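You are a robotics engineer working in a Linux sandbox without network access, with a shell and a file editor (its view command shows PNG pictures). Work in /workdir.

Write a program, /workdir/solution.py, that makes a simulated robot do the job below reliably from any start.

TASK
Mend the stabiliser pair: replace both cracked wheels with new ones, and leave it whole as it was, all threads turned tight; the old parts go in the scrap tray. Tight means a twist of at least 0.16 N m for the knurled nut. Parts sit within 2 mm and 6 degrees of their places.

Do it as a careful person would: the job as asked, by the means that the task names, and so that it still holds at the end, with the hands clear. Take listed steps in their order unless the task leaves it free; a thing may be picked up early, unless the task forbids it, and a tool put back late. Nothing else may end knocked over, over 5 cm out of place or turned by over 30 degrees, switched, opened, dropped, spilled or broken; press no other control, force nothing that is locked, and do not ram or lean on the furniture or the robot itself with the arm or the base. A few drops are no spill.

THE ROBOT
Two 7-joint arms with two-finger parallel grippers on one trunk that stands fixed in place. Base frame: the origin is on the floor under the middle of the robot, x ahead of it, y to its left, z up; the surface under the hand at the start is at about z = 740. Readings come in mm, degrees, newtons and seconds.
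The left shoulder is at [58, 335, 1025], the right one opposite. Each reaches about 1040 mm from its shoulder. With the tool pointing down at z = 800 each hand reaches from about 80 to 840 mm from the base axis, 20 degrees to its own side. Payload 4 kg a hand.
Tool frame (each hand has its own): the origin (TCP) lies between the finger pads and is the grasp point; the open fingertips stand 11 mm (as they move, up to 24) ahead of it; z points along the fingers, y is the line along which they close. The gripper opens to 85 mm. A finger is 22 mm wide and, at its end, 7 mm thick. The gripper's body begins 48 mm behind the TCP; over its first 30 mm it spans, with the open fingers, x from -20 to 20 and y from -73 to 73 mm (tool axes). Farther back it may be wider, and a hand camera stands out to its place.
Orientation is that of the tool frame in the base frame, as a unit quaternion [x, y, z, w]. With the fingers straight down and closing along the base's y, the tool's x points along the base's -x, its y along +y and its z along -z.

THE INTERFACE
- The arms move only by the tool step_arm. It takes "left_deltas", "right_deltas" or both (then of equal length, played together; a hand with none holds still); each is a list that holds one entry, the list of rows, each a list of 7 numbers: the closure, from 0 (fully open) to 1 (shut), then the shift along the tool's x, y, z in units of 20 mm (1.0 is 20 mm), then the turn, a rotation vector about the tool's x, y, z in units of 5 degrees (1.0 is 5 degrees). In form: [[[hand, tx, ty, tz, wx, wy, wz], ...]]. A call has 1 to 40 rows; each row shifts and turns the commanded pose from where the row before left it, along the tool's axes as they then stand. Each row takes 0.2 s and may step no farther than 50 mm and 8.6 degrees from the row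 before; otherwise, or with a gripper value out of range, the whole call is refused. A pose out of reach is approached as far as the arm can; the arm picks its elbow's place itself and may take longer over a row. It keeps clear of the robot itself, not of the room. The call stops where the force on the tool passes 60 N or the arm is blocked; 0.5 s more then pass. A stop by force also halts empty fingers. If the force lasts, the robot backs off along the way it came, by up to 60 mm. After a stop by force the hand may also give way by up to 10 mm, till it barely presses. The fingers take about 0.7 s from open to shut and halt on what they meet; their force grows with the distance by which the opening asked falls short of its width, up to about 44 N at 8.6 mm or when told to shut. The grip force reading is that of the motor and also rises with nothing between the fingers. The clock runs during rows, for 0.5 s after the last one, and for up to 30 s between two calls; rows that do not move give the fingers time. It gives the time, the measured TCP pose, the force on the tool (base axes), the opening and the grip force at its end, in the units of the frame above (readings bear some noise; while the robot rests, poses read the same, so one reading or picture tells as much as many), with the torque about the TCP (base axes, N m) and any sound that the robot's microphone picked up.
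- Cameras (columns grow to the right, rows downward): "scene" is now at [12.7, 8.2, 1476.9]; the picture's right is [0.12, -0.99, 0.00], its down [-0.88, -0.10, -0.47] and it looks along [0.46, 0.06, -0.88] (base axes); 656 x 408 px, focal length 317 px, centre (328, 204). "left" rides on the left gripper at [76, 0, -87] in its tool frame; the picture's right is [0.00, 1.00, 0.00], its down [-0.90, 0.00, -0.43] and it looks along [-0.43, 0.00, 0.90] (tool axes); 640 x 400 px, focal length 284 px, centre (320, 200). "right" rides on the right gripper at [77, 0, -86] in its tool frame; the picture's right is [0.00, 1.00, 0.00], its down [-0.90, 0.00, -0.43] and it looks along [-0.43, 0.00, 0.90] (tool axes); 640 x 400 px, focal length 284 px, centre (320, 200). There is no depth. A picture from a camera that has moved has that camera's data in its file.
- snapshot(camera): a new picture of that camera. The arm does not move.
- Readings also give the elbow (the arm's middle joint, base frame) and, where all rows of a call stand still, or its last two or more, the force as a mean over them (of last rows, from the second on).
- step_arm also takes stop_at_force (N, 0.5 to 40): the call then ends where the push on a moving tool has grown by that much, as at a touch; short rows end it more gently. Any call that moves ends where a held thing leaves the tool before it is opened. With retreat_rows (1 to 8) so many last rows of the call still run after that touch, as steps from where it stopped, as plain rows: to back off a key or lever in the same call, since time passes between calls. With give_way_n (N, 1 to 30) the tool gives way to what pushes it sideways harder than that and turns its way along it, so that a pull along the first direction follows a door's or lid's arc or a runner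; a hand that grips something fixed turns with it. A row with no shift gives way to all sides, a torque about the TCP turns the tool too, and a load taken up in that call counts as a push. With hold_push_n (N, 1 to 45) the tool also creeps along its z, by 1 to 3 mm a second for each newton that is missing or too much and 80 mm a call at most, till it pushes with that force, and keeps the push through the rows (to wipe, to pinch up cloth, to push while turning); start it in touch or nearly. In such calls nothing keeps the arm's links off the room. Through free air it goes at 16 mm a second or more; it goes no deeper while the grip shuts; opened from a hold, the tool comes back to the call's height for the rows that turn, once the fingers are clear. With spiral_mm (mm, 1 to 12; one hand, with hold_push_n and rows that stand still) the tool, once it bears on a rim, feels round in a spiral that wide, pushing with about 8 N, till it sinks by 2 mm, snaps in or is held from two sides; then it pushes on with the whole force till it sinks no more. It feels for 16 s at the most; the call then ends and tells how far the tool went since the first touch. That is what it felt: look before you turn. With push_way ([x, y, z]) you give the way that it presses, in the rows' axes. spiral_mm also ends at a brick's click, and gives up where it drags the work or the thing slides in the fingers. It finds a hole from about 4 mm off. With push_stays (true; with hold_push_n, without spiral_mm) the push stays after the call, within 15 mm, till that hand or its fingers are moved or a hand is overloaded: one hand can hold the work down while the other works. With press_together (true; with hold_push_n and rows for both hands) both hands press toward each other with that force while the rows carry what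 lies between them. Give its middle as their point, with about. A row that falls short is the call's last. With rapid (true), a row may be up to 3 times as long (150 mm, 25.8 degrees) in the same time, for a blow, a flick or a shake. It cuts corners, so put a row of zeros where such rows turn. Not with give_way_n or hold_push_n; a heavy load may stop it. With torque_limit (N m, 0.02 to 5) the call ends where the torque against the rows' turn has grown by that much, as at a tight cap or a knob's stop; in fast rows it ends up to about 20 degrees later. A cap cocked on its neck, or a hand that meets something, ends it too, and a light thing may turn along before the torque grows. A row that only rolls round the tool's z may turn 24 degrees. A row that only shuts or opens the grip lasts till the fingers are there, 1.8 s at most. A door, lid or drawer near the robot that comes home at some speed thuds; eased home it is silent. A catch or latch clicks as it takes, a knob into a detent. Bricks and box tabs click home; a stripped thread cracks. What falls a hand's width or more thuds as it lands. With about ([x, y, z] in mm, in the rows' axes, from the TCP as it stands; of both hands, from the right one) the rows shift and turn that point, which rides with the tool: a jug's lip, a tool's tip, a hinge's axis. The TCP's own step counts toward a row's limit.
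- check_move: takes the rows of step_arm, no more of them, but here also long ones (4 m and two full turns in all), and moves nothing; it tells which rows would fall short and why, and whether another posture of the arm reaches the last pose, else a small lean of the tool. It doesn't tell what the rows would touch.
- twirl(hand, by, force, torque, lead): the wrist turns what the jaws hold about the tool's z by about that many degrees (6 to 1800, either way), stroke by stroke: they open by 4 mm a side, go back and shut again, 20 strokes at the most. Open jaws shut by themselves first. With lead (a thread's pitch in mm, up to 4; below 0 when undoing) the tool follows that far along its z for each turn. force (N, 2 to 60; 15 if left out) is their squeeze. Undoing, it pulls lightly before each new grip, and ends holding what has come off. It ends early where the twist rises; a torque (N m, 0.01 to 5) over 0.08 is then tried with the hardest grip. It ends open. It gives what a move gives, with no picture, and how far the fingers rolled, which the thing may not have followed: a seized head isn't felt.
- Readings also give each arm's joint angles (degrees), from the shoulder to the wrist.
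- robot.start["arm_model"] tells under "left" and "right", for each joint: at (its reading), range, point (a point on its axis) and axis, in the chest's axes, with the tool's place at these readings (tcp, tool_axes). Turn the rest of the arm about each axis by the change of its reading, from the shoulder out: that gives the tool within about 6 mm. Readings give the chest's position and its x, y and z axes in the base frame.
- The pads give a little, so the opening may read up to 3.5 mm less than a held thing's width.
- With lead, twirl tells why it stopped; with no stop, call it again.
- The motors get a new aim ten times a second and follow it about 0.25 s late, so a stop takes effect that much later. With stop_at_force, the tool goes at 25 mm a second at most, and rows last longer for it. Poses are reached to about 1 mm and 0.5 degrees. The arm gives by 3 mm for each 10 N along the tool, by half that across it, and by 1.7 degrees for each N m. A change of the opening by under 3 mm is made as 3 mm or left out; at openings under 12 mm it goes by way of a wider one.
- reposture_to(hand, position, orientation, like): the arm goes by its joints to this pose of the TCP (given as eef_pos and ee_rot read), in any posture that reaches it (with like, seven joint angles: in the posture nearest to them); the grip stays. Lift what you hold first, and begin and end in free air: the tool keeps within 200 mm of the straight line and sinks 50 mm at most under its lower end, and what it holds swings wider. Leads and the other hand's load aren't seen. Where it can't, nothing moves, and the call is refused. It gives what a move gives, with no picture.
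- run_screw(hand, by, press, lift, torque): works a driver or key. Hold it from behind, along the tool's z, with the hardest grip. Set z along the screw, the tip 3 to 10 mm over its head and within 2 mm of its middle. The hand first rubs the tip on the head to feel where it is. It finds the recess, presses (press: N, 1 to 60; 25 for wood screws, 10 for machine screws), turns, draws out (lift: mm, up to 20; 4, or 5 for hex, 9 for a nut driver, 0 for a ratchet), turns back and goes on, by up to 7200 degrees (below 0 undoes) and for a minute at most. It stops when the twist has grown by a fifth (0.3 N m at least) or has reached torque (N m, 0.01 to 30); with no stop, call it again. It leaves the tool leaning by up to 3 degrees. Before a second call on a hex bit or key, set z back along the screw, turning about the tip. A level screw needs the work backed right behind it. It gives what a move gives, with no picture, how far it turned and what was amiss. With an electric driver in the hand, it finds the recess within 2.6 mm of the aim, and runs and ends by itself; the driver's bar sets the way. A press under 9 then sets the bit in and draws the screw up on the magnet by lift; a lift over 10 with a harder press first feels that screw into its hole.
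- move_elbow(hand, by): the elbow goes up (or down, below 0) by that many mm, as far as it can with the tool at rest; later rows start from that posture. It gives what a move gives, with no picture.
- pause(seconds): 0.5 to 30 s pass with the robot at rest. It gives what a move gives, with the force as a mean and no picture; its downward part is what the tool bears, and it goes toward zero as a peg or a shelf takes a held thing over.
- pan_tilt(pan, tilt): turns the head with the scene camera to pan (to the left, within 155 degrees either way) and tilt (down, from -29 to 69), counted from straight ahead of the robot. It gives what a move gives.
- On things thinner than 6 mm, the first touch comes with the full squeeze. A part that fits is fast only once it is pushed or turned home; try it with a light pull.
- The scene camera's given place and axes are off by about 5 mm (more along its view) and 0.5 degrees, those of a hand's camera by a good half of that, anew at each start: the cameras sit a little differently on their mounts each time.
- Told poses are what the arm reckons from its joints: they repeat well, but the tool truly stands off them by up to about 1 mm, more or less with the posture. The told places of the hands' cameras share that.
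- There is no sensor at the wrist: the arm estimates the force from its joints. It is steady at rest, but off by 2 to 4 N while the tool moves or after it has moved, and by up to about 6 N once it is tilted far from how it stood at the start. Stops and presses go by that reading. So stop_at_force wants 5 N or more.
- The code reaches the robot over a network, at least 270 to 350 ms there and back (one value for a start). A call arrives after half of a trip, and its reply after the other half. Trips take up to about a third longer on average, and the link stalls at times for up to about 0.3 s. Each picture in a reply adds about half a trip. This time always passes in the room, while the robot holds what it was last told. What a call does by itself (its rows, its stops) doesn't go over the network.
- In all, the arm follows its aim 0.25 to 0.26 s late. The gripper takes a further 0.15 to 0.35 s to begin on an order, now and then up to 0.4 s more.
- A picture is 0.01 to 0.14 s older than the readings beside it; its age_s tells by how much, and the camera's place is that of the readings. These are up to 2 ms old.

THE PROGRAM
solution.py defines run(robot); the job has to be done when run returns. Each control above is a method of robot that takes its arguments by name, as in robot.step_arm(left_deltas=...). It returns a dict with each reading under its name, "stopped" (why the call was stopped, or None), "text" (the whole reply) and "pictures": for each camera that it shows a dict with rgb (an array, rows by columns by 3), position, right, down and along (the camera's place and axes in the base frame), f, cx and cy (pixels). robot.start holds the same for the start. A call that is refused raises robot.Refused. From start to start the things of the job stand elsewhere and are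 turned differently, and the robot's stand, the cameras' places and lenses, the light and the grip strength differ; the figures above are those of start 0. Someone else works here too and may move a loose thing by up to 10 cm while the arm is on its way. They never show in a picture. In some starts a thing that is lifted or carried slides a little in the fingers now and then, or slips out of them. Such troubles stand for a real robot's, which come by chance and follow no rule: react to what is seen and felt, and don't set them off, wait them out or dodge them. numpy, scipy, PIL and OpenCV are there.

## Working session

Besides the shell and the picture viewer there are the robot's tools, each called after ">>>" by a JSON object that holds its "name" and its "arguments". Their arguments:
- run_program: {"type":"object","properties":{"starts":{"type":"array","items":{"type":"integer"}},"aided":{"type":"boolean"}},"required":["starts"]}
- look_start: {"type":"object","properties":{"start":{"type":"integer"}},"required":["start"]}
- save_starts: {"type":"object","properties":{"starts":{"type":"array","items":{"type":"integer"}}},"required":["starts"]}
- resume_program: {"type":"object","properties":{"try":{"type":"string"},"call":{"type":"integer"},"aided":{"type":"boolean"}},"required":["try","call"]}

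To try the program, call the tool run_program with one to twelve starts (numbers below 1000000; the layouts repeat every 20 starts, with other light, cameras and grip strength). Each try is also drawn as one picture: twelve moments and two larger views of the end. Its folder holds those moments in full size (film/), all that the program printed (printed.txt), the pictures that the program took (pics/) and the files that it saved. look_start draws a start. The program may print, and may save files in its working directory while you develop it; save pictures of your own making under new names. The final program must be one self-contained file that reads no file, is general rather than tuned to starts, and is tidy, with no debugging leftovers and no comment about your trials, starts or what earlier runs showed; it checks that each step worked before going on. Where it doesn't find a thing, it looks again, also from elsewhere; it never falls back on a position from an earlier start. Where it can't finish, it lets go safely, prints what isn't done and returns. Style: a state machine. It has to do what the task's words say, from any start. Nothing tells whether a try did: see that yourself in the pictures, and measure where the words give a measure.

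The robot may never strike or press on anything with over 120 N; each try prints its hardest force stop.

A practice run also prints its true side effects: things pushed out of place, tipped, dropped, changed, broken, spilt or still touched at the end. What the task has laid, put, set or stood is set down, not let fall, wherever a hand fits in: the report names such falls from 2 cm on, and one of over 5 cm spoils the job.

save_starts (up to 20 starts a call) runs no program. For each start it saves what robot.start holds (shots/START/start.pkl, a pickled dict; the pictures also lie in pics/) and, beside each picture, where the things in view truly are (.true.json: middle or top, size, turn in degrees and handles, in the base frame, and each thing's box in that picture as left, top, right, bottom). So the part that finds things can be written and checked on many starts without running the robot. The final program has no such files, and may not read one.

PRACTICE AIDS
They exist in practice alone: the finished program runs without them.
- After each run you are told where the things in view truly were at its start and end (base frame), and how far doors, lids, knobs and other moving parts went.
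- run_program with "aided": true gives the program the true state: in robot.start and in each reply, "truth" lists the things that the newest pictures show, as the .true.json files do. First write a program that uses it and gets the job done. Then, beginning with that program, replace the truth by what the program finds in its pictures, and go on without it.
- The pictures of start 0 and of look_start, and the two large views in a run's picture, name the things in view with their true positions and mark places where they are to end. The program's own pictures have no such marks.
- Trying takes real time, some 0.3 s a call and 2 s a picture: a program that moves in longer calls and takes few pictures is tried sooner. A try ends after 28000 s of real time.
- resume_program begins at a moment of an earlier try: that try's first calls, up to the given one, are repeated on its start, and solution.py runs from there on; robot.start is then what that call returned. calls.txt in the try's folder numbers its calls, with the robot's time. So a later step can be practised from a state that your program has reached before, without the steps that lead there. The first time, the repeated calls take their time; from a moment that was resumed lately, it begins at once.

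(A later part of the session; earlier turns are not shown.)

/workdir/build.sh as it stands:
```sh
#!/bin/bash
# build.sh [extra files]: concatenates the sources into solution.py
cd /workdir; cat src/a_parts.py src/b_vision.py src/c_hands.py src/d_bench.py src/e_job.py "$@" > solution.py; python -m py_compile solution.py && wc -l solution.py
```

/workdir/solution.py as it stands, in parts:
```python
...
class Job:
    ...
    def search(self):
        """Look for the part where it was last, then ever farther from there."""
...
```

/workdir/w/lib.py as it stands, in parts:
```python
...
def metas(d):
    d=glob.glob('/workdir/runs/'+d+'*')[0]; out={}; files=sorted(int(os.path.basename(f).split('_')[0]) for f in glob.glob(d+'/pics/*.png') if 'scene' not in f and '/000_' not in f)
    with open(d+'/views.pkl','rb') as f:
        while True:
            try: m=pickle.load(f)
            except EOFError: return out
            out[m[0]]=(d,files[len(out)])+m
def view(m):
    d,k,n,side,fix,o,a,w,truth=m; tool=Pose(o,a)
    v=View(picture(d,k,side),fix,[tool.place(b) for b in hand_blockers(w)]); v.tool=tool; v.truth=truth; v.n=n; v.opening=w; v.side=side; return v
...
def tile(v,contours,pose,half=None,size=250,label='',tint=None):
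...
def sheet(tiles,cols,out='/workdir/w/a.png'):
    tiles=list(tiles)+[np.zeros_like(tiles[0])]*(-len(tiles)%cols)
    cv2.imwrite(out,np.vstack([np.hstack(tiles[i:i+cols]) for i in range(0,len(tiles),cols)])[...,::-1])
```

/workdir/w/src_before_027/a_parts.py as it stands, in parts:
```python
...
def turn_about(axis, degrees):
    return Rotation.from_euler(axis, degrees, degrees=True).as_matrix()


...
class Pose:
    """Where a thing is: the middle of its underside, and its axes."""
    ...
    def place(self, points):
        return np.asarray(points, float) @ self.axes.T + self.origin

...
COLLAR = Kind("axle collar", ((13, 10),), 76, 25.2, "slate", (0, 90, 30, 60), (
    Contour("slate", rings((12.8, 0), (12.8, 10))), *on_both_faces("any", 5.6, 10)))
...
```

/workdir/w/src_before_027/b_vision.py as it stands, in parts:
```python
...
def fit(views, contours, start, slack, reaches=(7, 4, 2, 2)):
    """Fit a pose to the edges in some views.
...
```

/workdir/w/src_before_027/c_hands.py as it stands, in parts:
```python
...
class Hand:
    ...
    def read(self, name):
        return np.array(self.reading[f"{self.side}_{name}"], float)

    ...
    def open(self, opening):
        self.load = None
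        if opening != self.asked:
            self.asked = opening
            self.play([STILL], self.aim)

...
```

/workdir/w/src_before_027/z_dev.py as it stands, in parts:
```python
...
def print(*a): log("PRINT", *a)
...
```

```bash
cd /workdir && for d in runs/027_start*; do echo "== ${d:14}: $(grep -E 'PRINT|DROP' $d/log.txt | grep -v 'Not done' | cut -c1-100 | tr '\n' '|')"; done
```

```text
== 82:     DROP end cap near [401.9, -81.7, 893.8]|PRINT Park: the end cap slipped out of the fingers.|    DROP cracked wheel near [522.2, -152.8, 914.2]|PRINT Scrap: the cracked wheel slipped out of the fingers.|    DROP axle collar near [432.6, -118.3, 893.0]|PRINT Slide_on: the axle collar slipped out of the fingers.|    DROP axle collar near [438.0, -124.4, 892.1]|PRINT Slide_on: the axle collar slipped out of the fingers.|    DROP knurled nut near [432.4, -59.3, 891.8]|PRINT Slide_on: the knurled nut slipped out of the fingers.|    DROP knurled nut near [494.9, -90.9, 892.7]|PRINT Slide_on: the knurled nut slipped out of the fingers.|PRINT Lift: the end cap of the right axle is held askew and is put down first.|    DROP end cap near [432.7, -86.1, 892.7]|PRINT Slide_on: the end cap slipped out of the fingers.|PRINT Lift: the end cap of the right axle is held askew and is put down first.|PRINT Lift: the end cap of the right axle is held askew and is put down first.|PRINT Lift: the end cap of the right axle is held askew and is put down first.|    DROP end cap near [462.5, -87.4, 892.5]|PRINT Slide_on: the end cap slipped out of the fingers.|PRINT Grip: the fingers met something by the end cap of the right axle.|PRINT Lift: the end cap of the right axle is held askew and is put down first.|
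== 85:     DROP knurled nut near [273.7, 99.3, 891.5]|PRINT Park: the knurled nut slipped out of the fingers.|    DROP axle collar near [441.2, 220.4, 891.9]|PRINT Park: the axle collar slipped out of the fingers.|PRINT Search: the axle collar of the left axle is nowhere in view.|
== 89:     DROP axle collar near [655.2, 199.1, 892.9]|PRINT Park: the axle collar slipped out of the fingers.|    DROP new wheel near [585.7, 120.3, 914.4]|PRINT Slide_on: the new wheel slipped out of the fingers.|PRINT Lift: the new wheel of the left axle is held askew and is put down first.|    DROP axle collar near [594.5, 84.8, 892.1]|PRINT Slide_on: the axle collar slipped out of the fingers.|PRINT Grip: the axle collar of the left axle is no longer there.|PRINT Search: the axle collar of the left axle is nowhere in view.|
```

```bash
cd /workdir && grep -n -E "DROP|PRINT|== |FOUND|SEEN grip|rest " runs/027_start85/log.txt | tail -50 | cut -c1-170
```

```text
482:    rest axle collar spot [359.4, -335.0, 743.7] q 0.27 at [362.1, -334.0, 750.9] tilt 86 TRUE off [32.9, 299.0, 70.1] tilt 0
492:    rest axle collar spot [367.8, -292.2, 775.7] q 0.24 at [369.2, -286.2, 775.2] tilt 73
493:    rest axle collar spot [376.3, -332.7, 759.7] q 0.22 at [371.3, -332.8, 764.9] tilt 79
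494:    rest axle collar spot [378.5, -347.7, 759.7] q 0.24 at [378.1, -359.8, 756.7] tilt 53
495:    rest axle collar spot [404.1, -104.5, 743.7] q 0.39 at [399.6, -101.1, 745.2] tilt 68
496:    rest axle collar spot [547.0, -230.3, 743.7] q 0.32 at [544.3, -233.6, 756.5] tilt 85
497:    rest axle collar spot [515.0, -241.0, 751.7] q 0.33 at [512.2, -241.1, 757.2] tilt 87
498:    rest axle collar spot [483.0, -243.1, 743.7] q 0.41 at [481.6, -247.2, 752.5] tilt 84
499:    rest axle collar spot [480.9, -110.9, 751.7] q 0.48 at [483.4, -101.8, 747.3] tilt 69
507:    rest axle collar spot [387.3, -106.9, 751.7] q 0.36 at [389.3, -102.8, 749.1] tilt 64
508:    rest axle collar spot [171.8, -164.5, 743.7] q 0.49 at [168.2, -158.1, 734.8] tilt 45
509:    rest axle collar spot [176.1, -147.4, 751.7] q 0.48 at [172.6, -143.8, 741.5] tilt 75
510:    rest axle collar spot [171.8, -196.5, 743.7] q 0.45 at [170.2, -193.9, 738.6] tilt 47
511:    rest axle collar spot [173.9, -222.1, 751.7] q 0.43 at [172.7, -219.8, 742.2] tilt 76
512:    rest axle collar spot [171.8, -266.9, 743.7] q 0.47 at [169.4, -263.5, 736.9] tilt 48
513:    rest axle collar spot [169.7, -386.4, 743.7] q 0.46 at [169.7, -389.5, 738.0] tilt 49
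514:    rest axle collar spot [184.6, -102.6, 743.7] q 0.51 at [172.7, -103.2, 741.6] tilt 75
515:    rest axle collar spot [172.7, -103.2, 741.6] q 0.55 at [168.2, -102.1, 735.0] tilt 48
523:    rest axle collar spot [353.2, -269.5, 751.7] q 0.5 at [361.8, -276.4, 760.6] tilt 81
524:    rest axle collar spot [353.2, -301.5, 751.7] q 0.34 at [357.2, -302.5, 757.0] tilt 88
525:    rest axle collar spot [391.6, -427.4, 767.7] q 0.45 at [394.2, -429.4, 774.4] tilt 62
526:    rest axle collar spot [368.1, -327.1, 751.7] q 0.41 at [364.9, -327.6, 760.7] tilt 76
527:    rest axle collar spot [387.3, -406.1, 751.7] q 0.37 at [384.2, -407.7, 766.1] tilt 89
528:    rest axle collar spot [378.8, -374.1, 751.7] q 0.36 at [374.9, -375.5, 760.8] tilt 87
529:    rest axle collar spot [374.5, -354.9, 759.7] q 0.36 at [371.3, -358.0, 760.8] tilt 86
530:    rest axle collar spot [393.7, -275.9, 767.7] q 0.25 at [390.8, -276.6, 759.3] tilt 52
537:    rest axle collar spot [387.2, -423.0, 759.7] q 0.4 at [389.7, -427.2, 763.3] tilt 74
538:    rest axle collar spot [376.5, -371.8, 751.7] q 0.25 at [369.8, -376.0, 745.1] tilt 42
539:    rest axle collar spot [378.6, -433.7, 743.7] q 0.36 at [391.3, -431.2, 764.2] tilt 88
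540:    rest axle collar spot [389.3, -395.3, 775.7] q 0.18 at [384.9, -396.1, 766.9] tilt 68
541:    rest axle collar spot [378.6, -405.9, 751.7] q 0.22 at [375.2, -408.7, 742.1] tilt 46
542:    rest axle collar spot [449.0, -248.1, 743.7] q 0.33 at [443.6, -247.8, 738.3] tilt 51
543:    rest axle collar spot [380.8, -352.6, 767.7] q 0.25 at [375.0, -355.2, 765.4] tilt 82
544:    rest axle collar spot [378.6, -386.7, 759.7] q 0.24 at [380.1, -389.5, 762.3] tilt 79
551:    rest axle collar spot [387.4, -410.5, 775.7] q 0.29 at [379.2, -413.2, 788.2] tilt 66
552:    rest axle collar spot [359.7, -299.6, 791.7] q 0.34 at [362.1, -291.6, 783.4] tilt 79
553:    rest axle collar spot [374.6, -406.2, 791.7] q 0.28 at [376.6, -411.6, 791.4] tilt 67
554:    rest axle collar spot [383.2, -431.8, 759.7] q 0.34 at [392.8, -435.3, 754.4] tilt 88
555:    rest axle collar spot [359.7, -282.5, 767.7] q 0.4 at [362.1, -284.3, 769.1] tilt 54
556:    rest axle collar spot [374.6, -261.2, 743.7] q 0.41 at [369.1, -273.5, 768.6] tilt 51
557:    rest axle collar spot [172.0, -446.8, 743.7] q 0.46 at [170.0, -450.3, 737.4] tilt 40
558:    rest axle collar spot [172.0, -421.2, 743.7] q 0.41 at [171.7, -419.2, 739.1] tilt 59
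559:PRINT Search: the axle collar of the left axle is nowhere in view.
560:== FINISH take off the axle collar of the left axle t 1093.9
562:PRINT Not done: take off the axle collar of the left axle.
563:PRINT Not done: scrap the cracked wheel of the left axle.
564:PRINT Not done: fit the new wheel of the left axle.
565:PRINT Not done: fit the axle collar of the left axle.
566:PRINT Not done: fit the knurled nut of the left axle.
567:PRINT Not done: fit the end cap of the left axle.
```

```bash
cd /workdir && grep -n -A48 "DROP axle collar" runs/027_start85/log.txt | grep -E "DROP|PRINT|== |FOUND|SEEN|rest |snapshot" | cut -c1-170; echo; grep -n -A52 "DROP axle collar near \[594" runs/027_start89/log.txt | grep -E "DROP|PRINT|== |FOUND|SEEN|rest |snapshot" | cut -c1-170; cat w/lib.py
```

```text
209:    DROP axle collar near [441.2, 220.4, 891.9]
211-PRINT Park: the axle collar slipped out of the fingers.
212-== RECOVER take off the axle collar of the left axle t 407.8
214-== CHOOSE take off the axle collar of the left axle t 409.5
215-== SEARCH take off the axle collar of the left axle t 409.5
218- 176 t414 snapshot {'camera': 'left'}
220- 178 t418 snapshot {'camera': 'left'}
222- 180 t422 snapshot {'camera': 'left'}
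223-    rest axle collar spot [401.4, 242.8, 767.7] q 0.72 at [396.0, 247.4, 749.9] tilt 68 TRUE off [32.0, -104.4, 57.1] tilt 90
224-    rest axle collar spot [396.0, 247.4, 749.9] q 0.75 at [395.8, 248.2, 747.9] tilt 63 TRUE off [32.2, -105.2, 59.1] tilt 90
225-    rest axle collar spot [461.2, 65.7, 791.7] q 0.41 at [466.0, 56.8, 775.0] tilt 82 TRUE off [-38.0, 86.2, 32.0] tilt 90
226-    rest axle collar spot [512.4, 151.0, 823.7] q 0.21 at [518.4, 146.2, 816.6] tilt 69 TRUE off [-90.4, -3.2, -9.6] tilt 90
227-    rest axle collar spot [525.2, 138.2, 815.7] q 0.35 at [529.6, 139.2, 807.6] tilt 86 TRUE off [-101.6, 3.8, -0.6] tilt 90
228-    rest axle collar spot [422.8, 142.5, 807.7] q 0.4 at [427.9, 142.3, 806.7] tilt 65 TRUE off [0.1, 0.7, 0.3] tilt 90
229-    rest axle collar spot [542.2, 131.8, 799.7] q 0.52 at [535.7, 132.7, 803.0] tilt 78 TRUE off [-107.7, 10.3, 4.0] tilt 90
230-    rest axle collar spot [535.7, 132.7, 803.0] q 0.33 at [529.1, 134.7, 813.1] tilt 79 TRUE off [-101.1, 8.3, -6.1] tilt 90
231-    rest axle collar spot [523.0, 345.2, 767.7] q 0.39 at [528.3, 351.3, 748.2] tilt 79 TRUE off [-100.3, -208.3, 58.8] tilt 90
232-    rest axle collar spot [358.8, 172.4, 799.7] q 0.52 at [359.2, 167.8, 794.4] tilt 73 TRUE off [68.8, -24.8, 12.6] tilt 90
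233-    rest axle collar spot [359.2, 167.8, 794.4] q 0.49 at [359.7, 168.3, 794.0] tilt 74 TRUE off [68.3, -25.3, 13.0] tilt 90
235- 182 t448 snapshot {'camera': 'left'}
237- 184 t453 snapshot {'camera': 'left'}
239- 186 t457 snapshot {'camera': 'left'}
240-    rest axle collar spot [397.3, 240.9, 767.7] q 0.64 at [395.9, 247.4, 748.4] tilt 63 TRUE off [32.1, -104.4, 58.6] tilt 90
241-    rest axle collar spot [395.9, 247.4, 748.4] q 0.7 at [395.5, 247.4, 748.7] tilt 26 TRUE off [32.5, -104.4, 58.3] tilt 90
242-    rest axle collar spot [465.6, 53.1, 775.7] q 0.52 at [470.5, 50.5, 769.4] tilt 24 TRUE off [-42.5, 92.5, 37.6] tilt 90
243-    rest axle collar spot [470.5, 50.5, 769.4] q 0.5 at [470.8, 50.5, 769.4] tilt 26 TRUE off [-42.8, 92.5, 37.6] tilt 90
244-    rest axle collar spot [548.8, 326.2, 759.7] q 0.3 at [555.1, 330.8, 754.3] tilt 75 TRUE off [-127.1, -187.8, 52.7] tilt 90
245-    rest axle collar spot [523.2, 347.5, 751.7] q 0.37 at [526.3, 346.0, 753.9] tilt 66 TRUE off [-98.3, -203.0, 53.1] tilt 90
246-    rest axle collar spot [422.9, 142.7, 823.7] q 0.26 at [425.7, 140.2, 819.1] tilt 88 TRUE off [2.3, 2.8, -12.1] tilt 90
247-    rest axle collar spot [489.1, 136.3, 775.7] q 0.3 at [486.7, 142.7, 775.8] tilt 87 TRUE off [-58.7, 0.3, 31.2] tilt 90
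248-    rest axle collar spot [461.3, 142.7, 743.7] q 0.3 at [460.1, 139.9, 739.6] tilt 75 TRUE off [-32.1, 3.1, 67.4] tilt 90
249-    rest axle collar spot [474.1, 36.1, 759.7] q 0.49 at [466.9, 42.7, 770.5] tilt 73 TRUE off [-38.9, 100.3, 36.5] tilt 90
251- 188 t481 snapshot {'camera': 'left'}
253- 190 t485 snapshot {'camera': 'left'}
255- 192 t489 snapshot {'camera': 'left'}
256-    rest axle collar spot [405.7, 243.1, 767.7] q 0.59 at [393.7, 248.8, 744.5] tilt 83 TRUE off [34.3, -105.8, 62.5] tilt 90
257-    rest axle collar spot [393.7, 248.8, 744.5] q 0.59 at [396.1, 247.8, 747.4] tilt 10 TRUE off [31.9, -104.8, 59.6] tilt 90

358:    DROP axle collar near [594.5, 84.8, 892.1]
360-PRINT Slide_on: the axle collar slipped out of the fingers.
361-== RECOVER fit the axle collar of the left axle t 604.5
363-== CHOOSE fit the axle collar of the left axle t 606.1
364-== SEARCH fit the axle collar of the left axle t 606.1
367- 269 t610 snapshot {'camera': 'left'}
369- 271 t615 snapshot {'camera': 'left'}
371- 273 t619 snapshot {'camera': 'left'}
372-    SEEN search axle collar False q 0.03 shift [1.7, -0.2] at [597.1, 84.4, 819.8] tilt 0 TRUE off [-2.1, -169.4, 1.2] tilt 0
373-    rest axle collar spot [598.0, 192.7, 767.8] q 0.61 at [595.9, 197.3, 748.0] tilt 25 TRUE off [-0.9, -282.3, 73.0] tilt 0
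374-    rest axle collar spot [595.9, 197.3, 748.0] q 0.7 at [595.7, 196.9, 748.1] tilt 76 TRUE off [-0.7, -281.9, 72.9] tilt 0
375-    rest axle collar spot [668.4, 0.7, 767.8] q 0.52 at [666.8, -0.2, 769.8] tilt 11 TRUE off [-71.8, -84.8, 51.2] tilt 0
376-    rest axle collar spot [666.8, -0.2, 769.8] q 0.53 at [667.2, -0.1, 769.9] tilt 11 TRUE off [-72.2, -84.9, 51.1] tilt 0
377-    rest axle collar spot [700.4, 81.7, 815.8] q 0.22 at [700.6, 82.1, 814.6] tilt 70 TRUE off [-105.6, -167.1, 6.4] tilt 0
378-    rest axle collar spot [679.0, -10.0, 743.8] q 0.42 at [671.4, -3.7, 760.9] tilt 79 TRUE off [-76.4, -81.3, 60.1] tilt 0
379-    rest axle collar spot [655.6, 13.5, 791.8] q 0.32 at [662.4, 6.8, 776.8] tilt 72 TRUE off [-67.4, -91.8, 44.2] tilt 0
380-    rest axle collar spot [561.7, -27.1, 807.8] q 0.17 at [562.9, -25.9, 810.3] tilt 67 TRUE off [32.1, -59.1, 10.7] tilt 0
381-    rest axle collar spot [557.4, 60.4, 799.8] q 0.36 at [556.5, 56.4, 797.9] tilt 56 TRUE off [38.5, -141.4, 23.1] tilt 0
382-    rest axle collar spot [736.6, 160.7, 759.8] q 0.33 at [744.3, 157.9, 752.7] tilt 67 TRUE off [-149.3, -242.9, 68.3] tilt 0
384- 275 t642 snapshot {'camera': 'left'}
386- 277 t646 snapshot {'camera': 'left'}
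388- 279 t650 snapshot {'camera': 'left'}
389-    SEEN search axle collar False q 0.07 shift [2.5, -1.3] at [597.9, 83.3, 819.8] tilt 0 TRUE off [411.1, 564.7, -806.8] tilt 90
390-    rest axle collar spot [597.8, 197.4, 767.8] q 0.66 at [595.1, 197.5, 749.6] tilt 54 TRUE off [413.9, 450.5, -736.6] tilt 90
391-    rest axle collar spot [595.1, 197.5, 749.6] q 0.72 at [594.8, 197.5, 748.8] tilt 62 TRUE off [414.2, 450.5, -735.8] tilt 90
392-    rest axle collar spot [672.4, 5.4, 759.8] q 0.47 at [667.9, 5.8, 767.8] tilt 73 TRUE off [341.1, 642.2, -754.8] tilt 90
393-    rest axle collar spot [661.8, 24.6, 783.8] q 0.4 at [664.5, 18.3, 773.3] tilt 71 TRUE off [344.5, 629.7, -760.3] tilt 90
394-    rest axle collar spot [704.4, 255.0, 767.8] q 0.48 at [707.2, 262.5, 752.2] tilt 78 TRUE off [301.8, 385.5, -739.2] tilt 90
395-    rest axle collar spot [676.7, 88.6, 815.8] q 0.13 at [675.3, 89.5, 818.3] tilt 40 TRUE off [333.7, 558.5, -805.3] tilt 90
396-    rest axle collar spot [666.0, 269.9, 767.8] q 0.4 at [669.1, 274.3, 750.2] tilt 80 TRUE off [339.9, 373.7, -737.2] tilt 90
397-    rest axle collar spot [674.6, 259.3, 759.8] q 0.39 at [679.0, 263.8, 756.0] tilt 73 TRUE off [330.0, 384.2, -743.0] tilt 90
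398-    rest axle collar spot [651.1, 297.7, 759.8] q 0.5 at [652.3, 300.1, 751.8] tilt 75 TRUE off [356.7, 347.9, -738.8] tilt 90
399-    rest axle collar spot [652.3, 300.1, 751.8] q 0.5 at [653.9, 296.1, 751.0] tilt 74 TRUE off [355.1, 351.9, -738.0] tilt 90
401- 281 t673 snapshot {'camera': 'left'}
403- 283 t677 snapshot {'camera': 'left'}
405- 285 t682 snapshot {'camera': 'left'}
406-    SEEN search axle collar False q 0.01 shift [0.3, -0.0] at [595.6, 84.6, 819.8] tilt 0 TRUE off [-0.6, -169.6, 1.2] tilt 0
407-    rest axle collar spot [738.5, 85.8, 807.8] q 0.33 at [735.3, 80.8, 816.4] tilt 64 TRUE off [-140.3, -165.8, 4.6] tilt 0
408-    rest axle collar spot [755.6, 85.8, 799.8] q 0.46 at [750.8, 86.8, 802.2] tilt 56 TRUE off [-155.8, -171.8, 18.8] tilt 0
409-    rest axle collar spot [668.1, 0.5, 767.8] q 0.46 at [667.1, 0.3, 770.2] tilt 12 TRUE off [-72.1, -85.3, 50.8] tilt 0
410-    rest axle collar spot [608.4, -80.6, 839.8] q 0.25 at [605.8, -83.1, 846.4] tilt 61 TRUE off [-10.8, -1.9, -25.4] tilt 0
import pickle,json,glob,time,sys,os
exec(''.join(open('/workdir/src/'+f).read() for f in ('a_parts.py','b_vision.py','c_hands.py','d_bench.py','e_job.py')))
np.set_printoptions(suppress=True,precision=2,linewidth=200)
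def picture(d,n,cam):
    p=json.load(open(f'{d}/pics/{n:03d}_{cam}.json')); p['rgb']=cv2.imread(f'{d}/pics/{n:03d}_{cam}.png')[...,::-1].copy(); return p
def metas(d):
    d=glob.glob('/workdir/runs/'+d+'*')[0]; out={}; files=sorted(int(os.path.basename(f).split('_')[0]) for f in glob.glob(d+'/pics/*.png') if 'scene' not in f and '/000_' not in f)
    with open(d+'/views.pkl','rb') as f:
        while True:
            try: m=pickle.load(f)
            except EOFError: return out
            out[m[0]]=(d,files[len(out)])+m
def view(m):
    d,k,n,side,fix,o,a,w,truth=m; tool=Pose(o,a)
    v=View(picture(d,k,side),fix,[tool.place(b) for b in hand_blockers(w)]); v.tool=tool; v.truth=truth; v.n=n; v.opening=w; v.side=side; return v
TN={NEW_WHEEL:'new red wheel'}
def true(truth,kind):
    return [(np.array(t['centre'],float)-UP*kind.height/2,t['tilt'],t['yaw']) for t in truth if t['name']==TN.get(kind,kind.name) and 'centre' in t]
def tile(v,contours,pose,half=None,size=250,label='',tint=None):
    px=v.project(pose.place(contours[0].points)); c=px.mean(0).astype(int); half=half or int(np.abs(px-c).max()*1.45)+4; s=size/(2*half)
    rgb=v.rgb.astype(np.float32)
    if tint: t=v.tints[tint]; t0=t[np.clip(c[1],0,399),np.clip(c[0],0,639)]; rgb=np.repeat(((t-t0)*100+170)[...,None],3,2).astype(np.float32)
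    rgb[...,0]+=30*(1-v.clear)
    im=cv2.resize(cv2.getRectSubPix(rgb,(2*half,2*half),tuple(map(float,c))),(size,size),interpolation=cv2.INTER_CUBIC).clip(0,255).astype(np.uint8)
    for pts in [c.points for c in contours]:
        for u in v.project(pose.place(outline(v,pose,pts)[0]))[::2]: cv2.circle(im,tuple(np.round((u-c+half)*s-.5).astype(int)),1 if size>400 else 0,(0,255,255),-1)
    cv2.putText(im,label,(2,12),0,0.4,(255,255,0)); return im
def sheet(tiles,cols,out='/workdir/w/a.png'):
    tiles=list(tiles)+[np.zeros_like(tiles[0])]*(-len(tiles)%cols)
    cv2.imwrite(out,np.vstack([np.hstack(tiles[i:i+cols]) for i in range(0,len(tiles),cols)])[...,::-1])
```

```bash
cd /workdir && cat > w/t.py <<'EOF'
exec(open('/workdir/w/lib.py').read())
M=metas('027_start85'); tiles=[]
for ns in ((176,178,180),(182,184,186),(188,190,192)):
    vs=[view(M[n]) for n in ns]
    best=None
    for b in range(0,360,20):
        axes=turn_about('z',b)@turn_about('y',90); mid=np.array([428,143,806.5])
        p,q=fit(vs,COLLAR.contours,Pose(mid-axes@COLLAR.middle,axes),(1,1,5,10),(3,2,2))
        if not best or q>best[1]: best=(p,q,b)
    print(ns,best[1:],best[0].place(COLLAR.middle),best[0].tilt)
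    tiles+=[tile(v,COLLAR.contours[:1],best[0],half=70,size=330,label=str(v.n)) for v in vs]
sheet(tiles,3)
EOF
python w/t.py
```

```text
(176, 178, 180) (0.5477185249328613, 60) [428.37 142.31 807.25] 89.31115635482851
(182, 184, 186) (0.5077864527702332, 60) [428.22 142.15 806.33] 89.05167289196996
(188, 190, 192) (0.48693856596946716, 220) [428.81 142.22 806.6 ] 97.9304249398571
```

View /workdir/w/a.png

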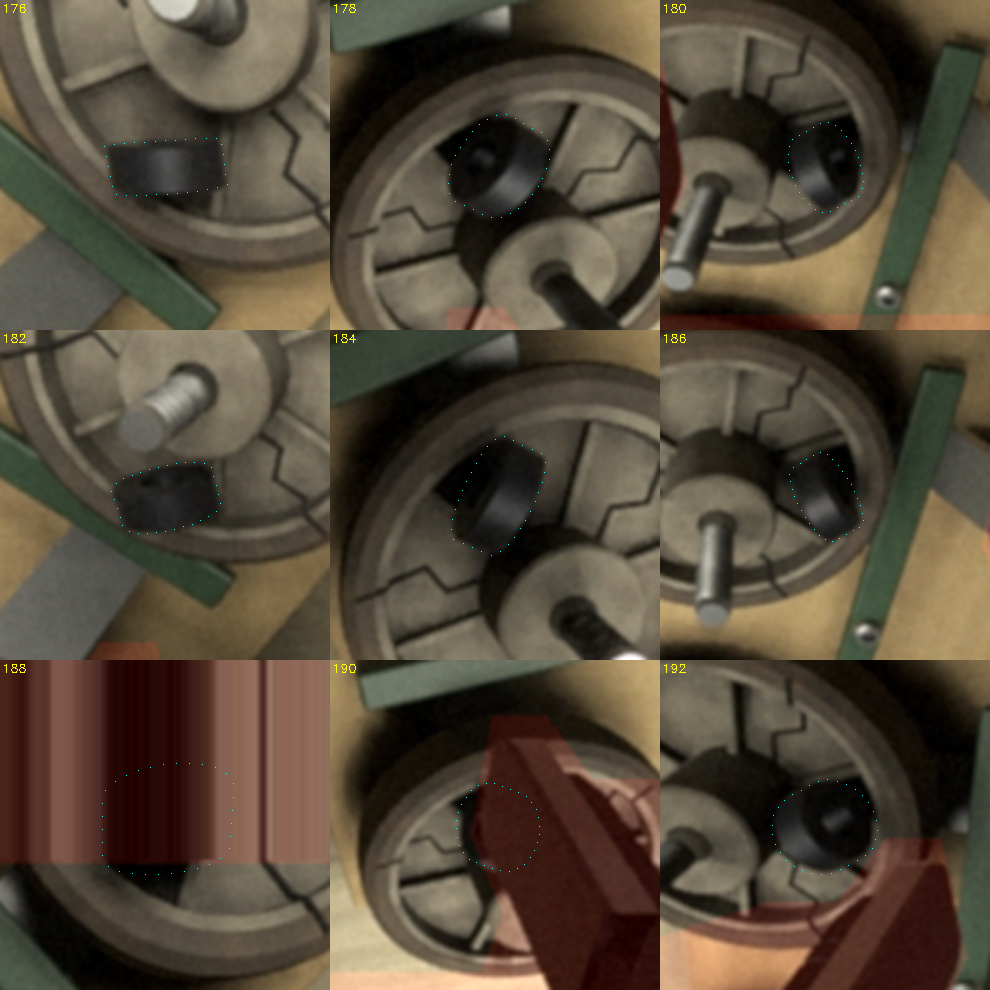

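```bash
cd /workdir && ./build.sh && awk 'length>110' solution.py; python - <<'EOF'
import ast,collections,re
src=open('/workdir/solution.py').read(); t=ast.parse(src)
used=collections.Counter()
for n in ast.walk(t):
    if isinstance(n,ast.Name) and isinstance(n.ctx,ast.Load): used[n.id]+=1
    if isinstance(n,ast.Attribute) and isinstance(n.ctx,ast.Load): used[n.attr]+=1
defs=set()
for n in ast.walk(t):
    if isinstance(n,(ast.FunctionDef,ast.ClassDef)): defs.add(n.name)
    if isinstance(n,ast.Name) and isinstance(n.ctx,ast.Store): defs.add(n.id)
    if isinstance(n,ast.Attribute) and isinstance(n.ctx,ast.Store): defs.add(n.attr)
    if isinstance(n,(ast.Import,ast.ImportFrom)): defs|={a.asname or a.name for a in n.names}
print('unused:',sorted(d for d in defs if not used[d]))
print('suspicious:',[l.strip() for l in src.split('\n') if re.search(r'\bopen\("|pickle|truth|debug|TODO|trial|sleep|imwrite|start \d',l)])
print([l.strip() for l in src.split('\n') if 'print(' in l])
EOF
python -m pyflakes solution.py 2>&1 | head; md5sum solution.py
```

```text
1550 solution.py
unused: ['_', '__init__', '__str__', 'calibrate', 'choose', 'finish', 'inspect', 'lift', 'locate', 'park', 'press', 'recover', 'scrap', 'search', 'slide_on', 'survey', 'tighten', 'unscrew']
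suspicious: []
['print(f"{state.name.capitalize()}: {trouble}.")', 'print("Not done: the whole job, as the stabiliser pair was not found.")', 'print(f"Not done: {step}.")', 'print(f"The {part} is not where it was left.")']
python3.13: No module named pyflakes
4f0355cbd145ef246dabe05d499bf4f7  solution.py
```

>>> {"name": "run_program", "arguments": {"starts": [70,72,73,74,75,76,77,79,100,101,102,103], "aided": false}}

```text
start 70: the program ran to its end; ended at 1744 s after 807 calls; force stops 0; side effects: none; picture: runs/028_start70/film.png
truly, at the start (base frame, mm): new red wheel middle [374.0, 376.0, 760.0], turned 44.0 degrees; axle collar middle [445.0, 85.0, 821.0], turned -90.0 degrees; new red wheel middle [563.0, 301.0, 760.0], turned -7.0 degrees; knurled nut middle [445.0, 85.0, 832.0], turned -90.0 degrees; end cap middle [445.0, 85.0, 848.0], turned -90.0 degrees; knurled nut middle [445.0, -85.0, 832.0], turned -90.0 degrees; end cap middle [445.0, -85.0, 848.0], turned -90.0 degrees; cracked wheel middle [445.0, 85.0, 796.0], turned -90.0 degrees; cracked wheel middle [445.0, -85.0, 796.0], turned -90.0 degrees; scrap tray top [577.0, -328.0, 744.0], turned -90.0 degrees; leaflet middle [753.0, 145.0, 873.0], turned -91.0 degrees; scrap tray middle [577.0, -328.0, 758.0], turned -90.0 degrees
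truly, at the end (base frame, mm): new red wheel middle [445.0, 85.0, 796.0], turned -1.0 degrees; axle collar middle [445.0, 85.0, 821.0], turned -91.0 degrees; new red wheel middle [445.0, -85.0, 796.0], turned -59.0 degrees; knurled nut middle [445.0, 85.0, 832.0], turned -135.0 degrees; end cap middle [445.0, 85.0, 848.0], turned -91.0 degrees; knurled nut middle [445.0, -85.0, 832.0], turned 20.0 degrees; end cap middle [445.0, -85.0, 848.0], turned -90.0 degrees; cracked wheel middle [515.0, -331.0, 764.0], turned -140.0 degrees; cracked wheel middle [650.0, -330.0, 764.0], turned -120.0 degrees; scrap tray top [577.0, -328.0, 744.0], turned -90.0 degrees; scrap tray middle [577.0, -328.0, 758.0], turned -90.0 degrees
Lift: the axle collar slipped out of the fingers.
Grip: the new wheel of the right axle is no longer there.

start 72: the program ran to its end; ended at 1764 s after 836 calls; force stops 0; side effects: none; picture: runs/028_start72/film.png
truly, at the start (base frame, mm): new red wheel middle [333.0, 203.0, 760.0], turned 55.0 degrees; axle collar middle [445.0, 35.0, 821.0], turned -90.0 degrees; new red wheel middle [623.0, 345.0, 760.0], turned 9.0 degrees; axle collar middle [445.0, -135.0, 821.0], turned -90.0 degrees; knurled nut middle [445.0, 35.0, 832.0], turned -90.0 degrees; end cap middle [445.0, 35.0, 848.0], turned -90.0 degrees; knurled nut middle [445.0, -135.0, 832.0], turned -90.0 degrees; end cap middle [445.0, -135.0, 848.0], turned -90.0 degrees; cracked wheel middle [445.0, 35.0, 796.0], turned -90.0 degrees; cracked wheel middle [445.0, -135.0, 796.0], turned -90.0 degrees; scrap tray top [432.0, -358.0, 744.0], turned -104.0 degrees; scrap tray middle [432.0, -358.0, 758.0], turned -104.0 degrees
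truly, at the end (base frame, mm): new red wheel middle [445.0, 34.0, 796.0], turned 41.0 degrees; axle collar middle [446.0, 35.0, 821.0], turned -90.0 degrees; new red wheel middle [445.0, -135.0, 796.0], turned -44.0 degrees; knurled nut middle [445.0, 35.0, 832.0], turned -128.0 degrees; end cap middle [445.0, 35.0, 848.0], turned -93.0 degrees; knurled nut middle [445.0, -135.0, 832.0], turned 52.0 degrees; end cap middle [445.0, -135.0, 848.0], turned -63.0 degrees; cracked wheel middle [366.0, -335.0, 764.0], turned -131.0 degrees; cracked wheel middle [493.0, -370.0, 764.0], turned -129.0 degrees; scrap tray top [432.0, -358.0, 744.0], turned -104.0 degrees; scrap tray middle [432.0, -358.0, 758.0], turned -104.0 degrees
Park: the axle collar slipped out of the fingers.
Scrap: the cracked wheel slipped out of the fingers.
Grip: the fingers missed the knurled nut.

start 73: the program ran to its end; ended at 1659 s after 766 calls; force stops 0; side effects: none; picture: runs/028_start73/film.png
truly, at the start (base frame, mm): new red wheel middle [307.0, 222.0, 760.0], turned 89.0 degrees; axle collar middle [445.0, 35.0, 821.0], turned -90.0 degrees; new red wheel middle [502.0, 197.0, 760.0], turned -40.0 degrees; axle collar middle [445.0, -135.0, 821.0], turned -90.0 degrees; knurled nut middle [445.0, 35.0, 832.0], turned -90.0 degrees; end cap middle [445.0, 35.0, 848.0], turned -90.0 degrees; knurled nut middle [445.0, -135.0, 832.0], turned -90.0 degrees; end cap middle [445.0, -135.0, 848.0], turned -90.0 degrees; cracked wheel middle [445.0, 35.0, 796.0], turned -90.0 degrees; cracked wheel middle [445.0, -135.0, 796.0], turned -90.0 degrees; scrap tray top [479.0, -347.0, 744.0], turned -91.0 degrees; scrap tray middle [479.0, -347.0, 758.0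], turned -91.0 degrees; leaflet middle [764.0, 82.0, 873.0], turned -90.0 degrees
truly, at the end (base frame, mm): new red wheel middle [446.0, 35.0, 796.0], turned 70.0 degrees; axle collar middle [445.0, 34.0, 821.0], turned -68.0 degrees; new red wheel middle [445.0, -135.0, 796.0], turned -76.0 degrees; knurled nut middle [445.0, 35.0, 832.0], turned -117.0 degrees; end cap middle [445.0, 35.0, 848.0], turned -88.0 degrees; knurled nut middle [445.0, -135.0, 832.0], turned 10.0 degrees; end cap middle [445.0, -135.0, 848.0], turned -101.0 degrees; cracked wheel middle [410.0, -342.0, 764.0], turned -132.0 degrees; cracked wheel middle [544.0, -345.0, 764.0], turned -123.0 degrees; scrap tray top [479.0, -347.0, 744.0], turned -91.0 degrees; scrap tray middle [479.0, -347.0, 758.0], turned -91.0 degrees
Lift: the knurled nut slipped out of the fingers.
Slide_on: the new wheel slipped out of the fingers.

start 74: the program ran to its end; ended at 1712 s after 741 calls; force stops 0; side effects: none; picture: runs/028_start74/film.png
truly, at the start (base frame, mm): new red wheel middle [303.0, 385.0, 760.0], turned 142.0 degrees; axle collar middle [395.0, 185.0, 821.0], turned -90.0 degrees; new red wheel middle [485.0, 429.0, 760.0], turned -106.0 degrees; axle collar middle [395.0, 15.0, 821.0], turned -90.0 degrees; knurled nut middle [395.0, 185.0, 832.0], turned -90.0 degrees; end cap middle [395.0, 185.0, 848.0], turned -90.0 degrees; knurled nut middle [395.0, 15.0, 832.0], turned -90.0 degrees; end cap middle [395.0, 15.0, 848.0], turned -90.0 degrees; cracked wheel middle [395.0, 185.0, 796.0], turned -90.0 degrees; cracked wheel middle [395.0, 15.0, 796.0], turned -90.0 degrees; scrap tray top [447.0, -250.0, 744.0], turned -104.0 degrees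; leaflet middle [718.0, 222.0, 873.0], turned -89.0 degrees; scrap tray middle [447.0, -250.0, 758.0], turned -104.0 degrees
truly, at the end (base frame, mm): new red wheel middle [395.0, 185.0, 796.0], turned 112.0 degrees; axle collar middle [395.0, 184.0, 821.0], turned -91.0 degrees; new red wheel middle [395.0, 15.0, 796.0], turned -163.0 degrees; knurled nut middle [395.0, 185.0, 832.0], turned -136.0 degrees; end cap middle [395.0, 185.0, 848.0], turned -94.0 degrees; knurled nut middle [395.0, 15.0, 832.0], turned -4.0 degrees; end cap middle [395.0, 15.0, 848.0], turned -96.0 degrees; cracked wheel middle [381.0, -229.0, 764.0], turned -133.0 degrees; cracked wheel middle [513.0, -262.0, 764.0], turned -131.0 degrees; scrap tray top [447.0, -250.0, 744.0], turned -104.0 degrees; scrap tray middle [447.0, -250.0, 758.0], turned -104.0 degrees; leaflet middle [718.0, 222.0, 873.0], turned -89.0 degrees
Park: the knurled nut slipped out of the fingers.

start 75: the program ran to its end; ended at 1711 s after 768 calls; force stops 0; side effects: none; picture: runs/028_start75/film.png
truly, at the start (base frame, mm): new red wheel middle [279.0, 217.0, 760.0], turned 117.0 degrees; axle collar middle [395.0, 35.0, 821.0], turned -90.0 degrees; new red wheel middle [477.0, 307.0, 760.0], turned -49.0 degrees; axle collar middle [395.0, -135.0, 821.0], turned -90.0 degrees; knurled nut middle [395.0, 35.0, 832.0], turned -90.0 degrees; end cap middle [395.0, 35.0, 848.0], turned -90.0 degrees; knurled nut middle [395.0, -135.0, 832.0], turned -90.0 degrees; end cap middle [395.0, -135.0, 848.0], turned -90.0 degrees; cracked wheel middle [395.0, 35.0, 796.0], turned -90.0 degrees; cracked wheel middle [395.0, -135.0, 796.0], turned -90.0 degrees; scrap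 tray top [452.0, -357.0, 744.0], turned -103.0 degrees; scrap tray middle [452.0, -357.0, 758.0], turned -103.0 degrees; leaflet middle [747.0, 77.0, 873.0], turned -85.0 degrees
truly, at the end (base frame, mm): new red wheel middle [395.0, 35.0, 796.0], turned 98.0 degrees; axle collar middle [395.0, 35.0, 821.0], turned -80.0 degrees; new red wheel middle [395.0, -135.0, 796.0], turned -96.0 degrees; knurled nut middle [395.0, 35.0, 832.0], turned -124.0 degrees; end cap middle [395.0, 35.0, 848.0], turned 35.0 degrees; knurled nut middle [395.0, -135.0, 832.0], turned 7.0 degrees; end cap middle [395.0, -135.0, 848.0], turned -92.0 degrees; cracked wheel middle [390.0, -342.0, 764.0], turned -142.0 degrees; cracked wheel middle [519.0, -372.0, 764.0], turned -125.0 degrees; scrap tray top [452.0, -357.0, 744.0], turned -103.0 degrees; scrap tray middle [452.0, -357.0, 758.0], turned -103.0 degrees
Grip: the axle collar of the right axle is no longer there.

start 76: the program ran to its end; ended at 1767 s after 827 calls; force stops 0; side effects: none; picture: runs/028_start76/film.png
truly, at the start (base frame, mm): new red wheel middle [432.0, 309.0, 760.0], turned -75.0 degrees; axle collar middle [445.0, 85.0, 821.0], turned -90.0 degrees; new red wheel middle [614.0, 283.0, 760.0], turned 175.0 degrees; axle collar middle [445.0, -85.0, 821.0], turned -90.0 degrees; knurled nut middle [445.0, 85.0, 832.0], turned -90.0 degrees; end cap middle [445.0, 85.0, 848.0], turned -90.0 degrees; knurled nut middle [445.0, -85.0, 832.0], turned -90.0 degrees; end cap middle [445.0, -85.0, 848.0], turned -90.0 degrees; cracked wheel middle [445.0, 85.0, 796.0], turned -90.0 degrees; cracked wheel middle [445.0, -85.0, 796.0], turned -90.0 degrees; scrap tray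 top [473.0, -351.0, 744.0], turned -94.0 degrees; scrap tray middle [473.0, -351.0, 758.0], turned -94.0 degrees
truly, at the end (base frame, mm): new red wheel middle [445.0, 85.0, 796.0], turned -104.0 degrees; axle collar middle [445.0, 85.0, 821.0], turned -94.0 degrees; new red wheel middle [445.0, -85.0, 796.0], turned 137.0 degrees; knurled nut middle [445.0, 85.0, 832.0], turned -136.0 degrees; end cap middle [445.0, 85.0, 848.0], turned -91.0 degrees; knurled nut middle [445.0, -85.0, 832.0], turned 6.0 degrees; end cap middle [445.0, -85.0, 848.0], turned -89.0 degrees; cracked wheel middle [410.0, -347.0, 764.0], turned -143.0 degrees; cracked wheel middle [544.0, -356.0, 764.0], turned -124.0 degrees; scrap tray top [473.0, -351.0, 744.0], turned -94.0 degrees; scrap tray middle [473.0, -351.0, 758.0], turned -94.0 degrees

start 77: the program ran to its end; ended at 1580 s after 692 calls; force stops 0; side effects: none; picture: runs/028_start77/film.png
truly, at the start (base frame, mm): new red wheel middle [516.0, 308.0, 760.0], turned -127.0 degrees; axle collar middle [445.0, 135.0, 821.0], turned -90.0 degrees; new red wheel middle [517.0, 497.0, 760.0], turned -160.0 degrees; axle collar middle [445.0, -35.0, 821.0], turned -90.0 degrees; knurled nut middle [445.0, 135.0, 832.0], turned -90.0 degrees; end cap middle [445.0, 135.0, 848.0], turned -90.0 degrees; knurled nut middle [445.0, -35.0, 832.0], turned -90.0 degrees; end cap middle [445.0, -35.0, 848.0], turned -90.0 degrees; cracked wheel middle [445.0, 135.0, 796.0], turned -90.0 degrees; cracked wheel middle [445.0, -35.0, 796.0], turned -90.0 degrees; scrap tray top [483.0, -331.0, 744.0], turned -72.0 degrees; scrap tray middle [483.0, -331.0, 758.0], turned -72.0 degrees
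truly, at the end (base frame, mm): new red wheel middle [445.0, 135.0, 796.0], turned -154.0 degrees; axle collar middle [445.0, 134.0, 821.0], turned -82.0 degrees; new red wheel middle [445.0, -35.0, 796.0], turned 130.0 degrees; knurled nut middle [445.0, 135.0, 832.0], turned -131.0 degrees; end cap middle [445.0, 135.0, 848.0], turned -97.0 degrees; knurled nut middle [445.0, -35.0, 832.0], turned 8.0 degrees; end cap middle [445.0, -35.0, 848.0], turned 81.0 degrees; cracked wheel middle [426.0, -351.0, 764.0], turned -144.0 degrees; cracked wheel middle [552.0, -310.0, 764.0], turned -127.0 degrees; scrap tray top [483.0, -331.0, 744.0], turned -72.0 degrees; scrap tray middle [483.0, -331.0, 758.0], turned -72.0 degrees

start 79: the program ran to its end; ended at 1759 s after 817 calls; force stops 0; side effects: none; picture: runs/028_start79/film.png
truly, at the start (base frame, mm): new red wheel middle [377.0, 400.0, 760.0], turned 25.0 degrees; axle collar middle [445.0, 135.0, 821.0], turned -90.0 degrees; new red wheel middle [571.0, 476.0, 760.0], turned -140.0 degrees; knurled nut middle [445.0, 135.0, 832.0], turned -90.0 degrees; end cap middle [445.0, 135.0, 848.0], turned -90.0 degrees; knurled nut middle [445.0, -35.0, 832.0], turned -90.0 degrees; end cap middle [445.0, -35.0, 848.0], turned -90.0 degrees; cracked wheel middle [445.0, 135.0, 796.0], turned -90.0 degrees; cracked wheel middle [445.0, -35.0, 796.0], turned -90.0 degrees; scrap tray top [469.0, -217.0, 744.0], turned -89.0 degrees; scrap tray middle [469.0, -217.0, 758.0], turned -89.0 degrees; leaflet middle [772.0, 157.0, 873.0], turned -91.0 degrees
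truly, at the end (base frame, mm): new red wheel middle [445.0, 134.0, 796.0], turned -11.0 degrees; axle collar middle [445.0, 135.0, 821.0], turned -87.0 degrees; new red wheel middle [445.0, -35.0, 796.0], turned 161.0 degrees; knurled nut middle [445.0, 135.0, 832.0], turned -132.0 degrees; end cap middle [445.0, 135.0, 848.0], turned -79.0 degrees; knurled nut middle [445.0, -35.0, 832.0], turned -2.0 degrees; end cap middle [445.0, -35.0, 848.0], turned -94.0 degrees; cracked wheel middle [403.0, -219.0, 764.0], turned -122.0 degrees; cracked wheel middle [538.0, -216.0, 764.0], turned -117.0 degrees; scrap tray top [469.0, -217.0, 744.0], turned -89.0 degrees; scrap tray middle [469.0, -217.0, 758.0], turned -89.0 degrees
Grip: the fingers missed the axle collar.

start 100: the program ran to its end; ended at 1605 s after 752 calls; force stops 0; side effects: none; picture: runs/028_start100/film.png
truly, at the start (base frame, mm): new red wheel middle [298.0, 306.0, 760.0], turned -97.0 degrees; new red wheel middle [433.0, 492.0, 760.0], turned -118.0 degrees; axle collar middle [395.0, -35.0, 821.0], turned -90.0 degrees; knurled nut middle [395.0, 135.0, 832.0], turned -90.0 degrees; end cap middle [395.0, 135.0, 848.0], turned -90.0 degrees; knurled nut middle [395.0, -35.0, 832.0], turned -90.0 degrees; end cap middle [395.0, -35.0, 848.0], turned -90.0 degrees; cracked wheel middle [395.0, 135.0, 796.0], turned -90.0 degrees; cracked wheel middle [395.0, -35.0, 796.0], turned -90.0 degrees; scrap tray top [432.0, -317.0, 744.0], turned -93.0 degrees; leaflet middle [713.0, 147.0, 873.0], turned -90.0 degrees
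truly, at the end (base frame, mm): new red wheel middle [395.0, 134.0, 796.0], turned -111.0 degrees; axle collar middle [395.0, 135.0, 821.0], turned -89.0 degrees; new red wheel middle [394.0, -35.0, 796.0], turned 171.0 degrees; knurled nut middle [395.0, 135.0, 832.0], turned -124.0 degrees; end cap middle [395.0, 135.0, 848.0], turned -84.0 degrees; knurled nut middle [395.0, -35.0, 832.0], turned 6.0 degrees; end cap middle [395.0, -35.0, 848.0], turned -80.0 degrees; cracked wheel middle [367.0, -317.0, 764.0], turned -138.0 degrees; cracked wheel middle [503.0, -321.0, 764.0], turned -129.0 degrees; scrap tray top [432.0, -317.0, 744.0], turned -93.0 degrees; scrap tray middle [432.0, -317.0, 758.0], turned -93.0 degrees

start 101: the program ran to its end; ended at 1936 s after 833 calls; force stops 0; side effects: none; picture: runs/028_start101/film.png
truly, at the start (base frame, mm): new red wheel middle [325.0, 160.0, 760.0], turned -1.0 degrees; axle collar middle [395.0, -15.0, 821.0], turned -90.0 degrees; new red wheel middle [622.0, 157.0, 760.0], turned -119.0 degrees; axle collar middle [395.0, -185.0, 821.0], turned -90.0 degrees; knurled nut middle [395.0, -15.0, 832.0], turned -90.0 degrees; end cap middle [395.0, -15.0, 848.0], turned -90.0 degrees; knurled nut middle [395.0, -185.0, 832.0], turned -90.0 degrees; end cap middle [395.0, -185.0, 848.0], turned -90.0 degrees; cracked wheel middle [395.0, -15.0, 796.0], turned -90.0 degrees; cracked wheel middle [395.0, -185.0, 796.0], turned -90.0 degrees; scrap tray top [409.0, -482.0, 744.0], turned -118.0 degrees; scrap tray middle [409.0, -482.0, 758.0], turned -118.0 degrees; leaflet middle [712.0, -161.0, 873.0], turned -90.0 degrees
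truly, at the end (base frame, mm): new red wheel middle [395.0, -15.0, 796.0], turned -15.0 degrees; new red wheel middle [395.0, -185.0, 796.0], turned -120.0 degrees; axle collar middle [395.0, -186.0, 821.0], turned -126.0 degrees; knurled nut middle [395.0, -15.0, 832.0], turned -138.0 degrees; end cap middle [395.0, -15.0, 848.0], turned -83.0 degrees; knurled nut middle [395.0, -185.0, 832.0], turned 13.0 degrees; end cap middle [395.0, -185.0, 848.0], turned -87.0 degrees; cracked wheel middle [347.0, -450.0, 764.0], turned -152.0 degrees; cracked wheel middle [469.0, -512.0, 764.0], turned -134.0 degrees; scrap tray top [409.0, -482.0, 744.0], turned -118.0 degrees; scrap tray middle [409.0, -482.0, 758.0], turned -118.0 degrees; leaflet middle [712.0, -161.0, 873.0], turned -90.0 degrees
Park: the axle collar slipped out of the fingers.
Park: the knurled nut slipped out of the fingers.
Park: the axle collar slipped out of the fingers.
Lift: the cracked wheel slipped out of the fingers.
Slide_on: the new wheel slipped out of the fingers.
Lift: the new wheel slipped out of the fingers.

start 102: the program ran to its end; ended at 1640 s after 754 calls; force stops 0; side effects: none; picture: runs/028_start102/film.png
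truly, at the start (base frame, mm): new red wheel middle [371.0, 270.0, 760.0], turned 176.0 degrees; axle collar middle [495.0, 85.0, 821.0], turned -90.0 degrees; new red wheel middle [608.0, 271.0, 760.0], turned 60.0 degrees; axle collar middle [495.0, -85.0, 821.0], turned -90.0 degrees; knurled nut middle [495.0, 85.0, 832.0], turned -90.0 degrees; end cap middle [495.0, 85.0, 848.0], turned -90.0 degrees; knurled nut middle [495.0, -85.0, 832.0], turned -90.0 degrees; end cap middle [495.0, -85.0, 848.0], turned -90.0 degrees; cracked wheel middle [495.0, 85.0, 796.0], turned -90.0 degrees; cracked wheel middle [495.0, -85.0, 796.0], turned -90.0 degrees; scrap tray top [515.0, -302.0, 744.0], turned -78.0 degrees
truly, at the end (base frame, mm): new red wheel middle [495.0, 85.0, 796.0], turned 157.0 degrees; axle collar middle [495.0, 84.0, 821.0], turned -92.0 degrees; new red wheel middle [495.0, -85.0, 796.0], turned 12.0 degrees; knurled nut middle [495.0, 85.0, 832.0], turned -131.0 degrees; end cap middle [495.0, 85.0, 848.0], turned -86.0 degrees; knurled nut middle [495.0, -85.0, 832.0], turned 4.0 degrees; end cap middle [495.0, -85.0, 848.0], turned -88.0 degrees; cracked wheel middle [450.0, -312.0, 764.0], turned -127.0 degrees; cracked wheel middle [581.0, -285.0, 764.0], turned -115.0 degrees; scrap tray top [515.0, -302.0, 744.0], turned -78.0 degrees; scrap tray middle [515.0, -302.0, 758.0], turned -78.0 degrees

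start 103: the program ran to its end; ended at 1666 s after 758 calls; force stops 0; side effects: none; picture: runs/028_start103/film.png
truly, at the start (base frame, mm): new red wheel middle [362.0, 234.0, 760.0], turned 162.0 degrees; axle collar middle [445.0, 35.0, 821.0], turned -90.0 degrees; new red wheel middle [593.0, 264.0, 760.0], turned 62.0 degrees; axle collar middle [445.0, -135.0, 821.0], turned -90.0 degrees; knurled nut middle [445.0, 35.0, 832.0], turned -90.0 degrees; end cap middle [445.0, 35.0, 848.0], turned -90.0 degrees; knurled nut middle [445.0, -135.0, 832.0], turned -90.0 degrees; end cap middle [445.0, -135.0, 848.0], turned -90.0 degrees; cracked wheel middle [445.0, 35.0, 796.0], turned -90.0 degrees; cracked wheel middle [445.0, -135.0, 796.0], turned -90.0 degrees; scrap tray top [521.0, -360.0, 744.0], turned -107.0 degrees; scrap tray middle [521.0, -360.0, 758.0], turned -107.0 degrees
truly, at the end (base frame, mm): new red wheel middle [445.0, 35.0, 796.0], turned 139.0 degrees; axle collar middle [445.0, 35.0, 821.0], turned -90.0 degrees; new red wheel middle [445.0, -135.0, 796.0], turned 14.0 degrees; knurled nut middle [445.0, 35.0, 832.0], turned 174.0 degrees; end cap middle [445.0, 35.0, 848.0], turned -93.0 degrees; knurled nut middle [445.0, -135.0, 832.0], turned 9.0 degrees; end cap middle [445.0, -135.0, 848.0], turned -102.0 degrees; cracked wheel middle [460.0, -340.0, 764.0], turned -131.0 degrees; cracked wheel middle [589.0, -379.0, 764.0], turned -125.0 degrees; scrap tray top [521.0, -360.0, 744.0], turned -107.0 degrees; scrap tray middle [521.0, -360.0, 758.0], turned -107.0 degrees
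```

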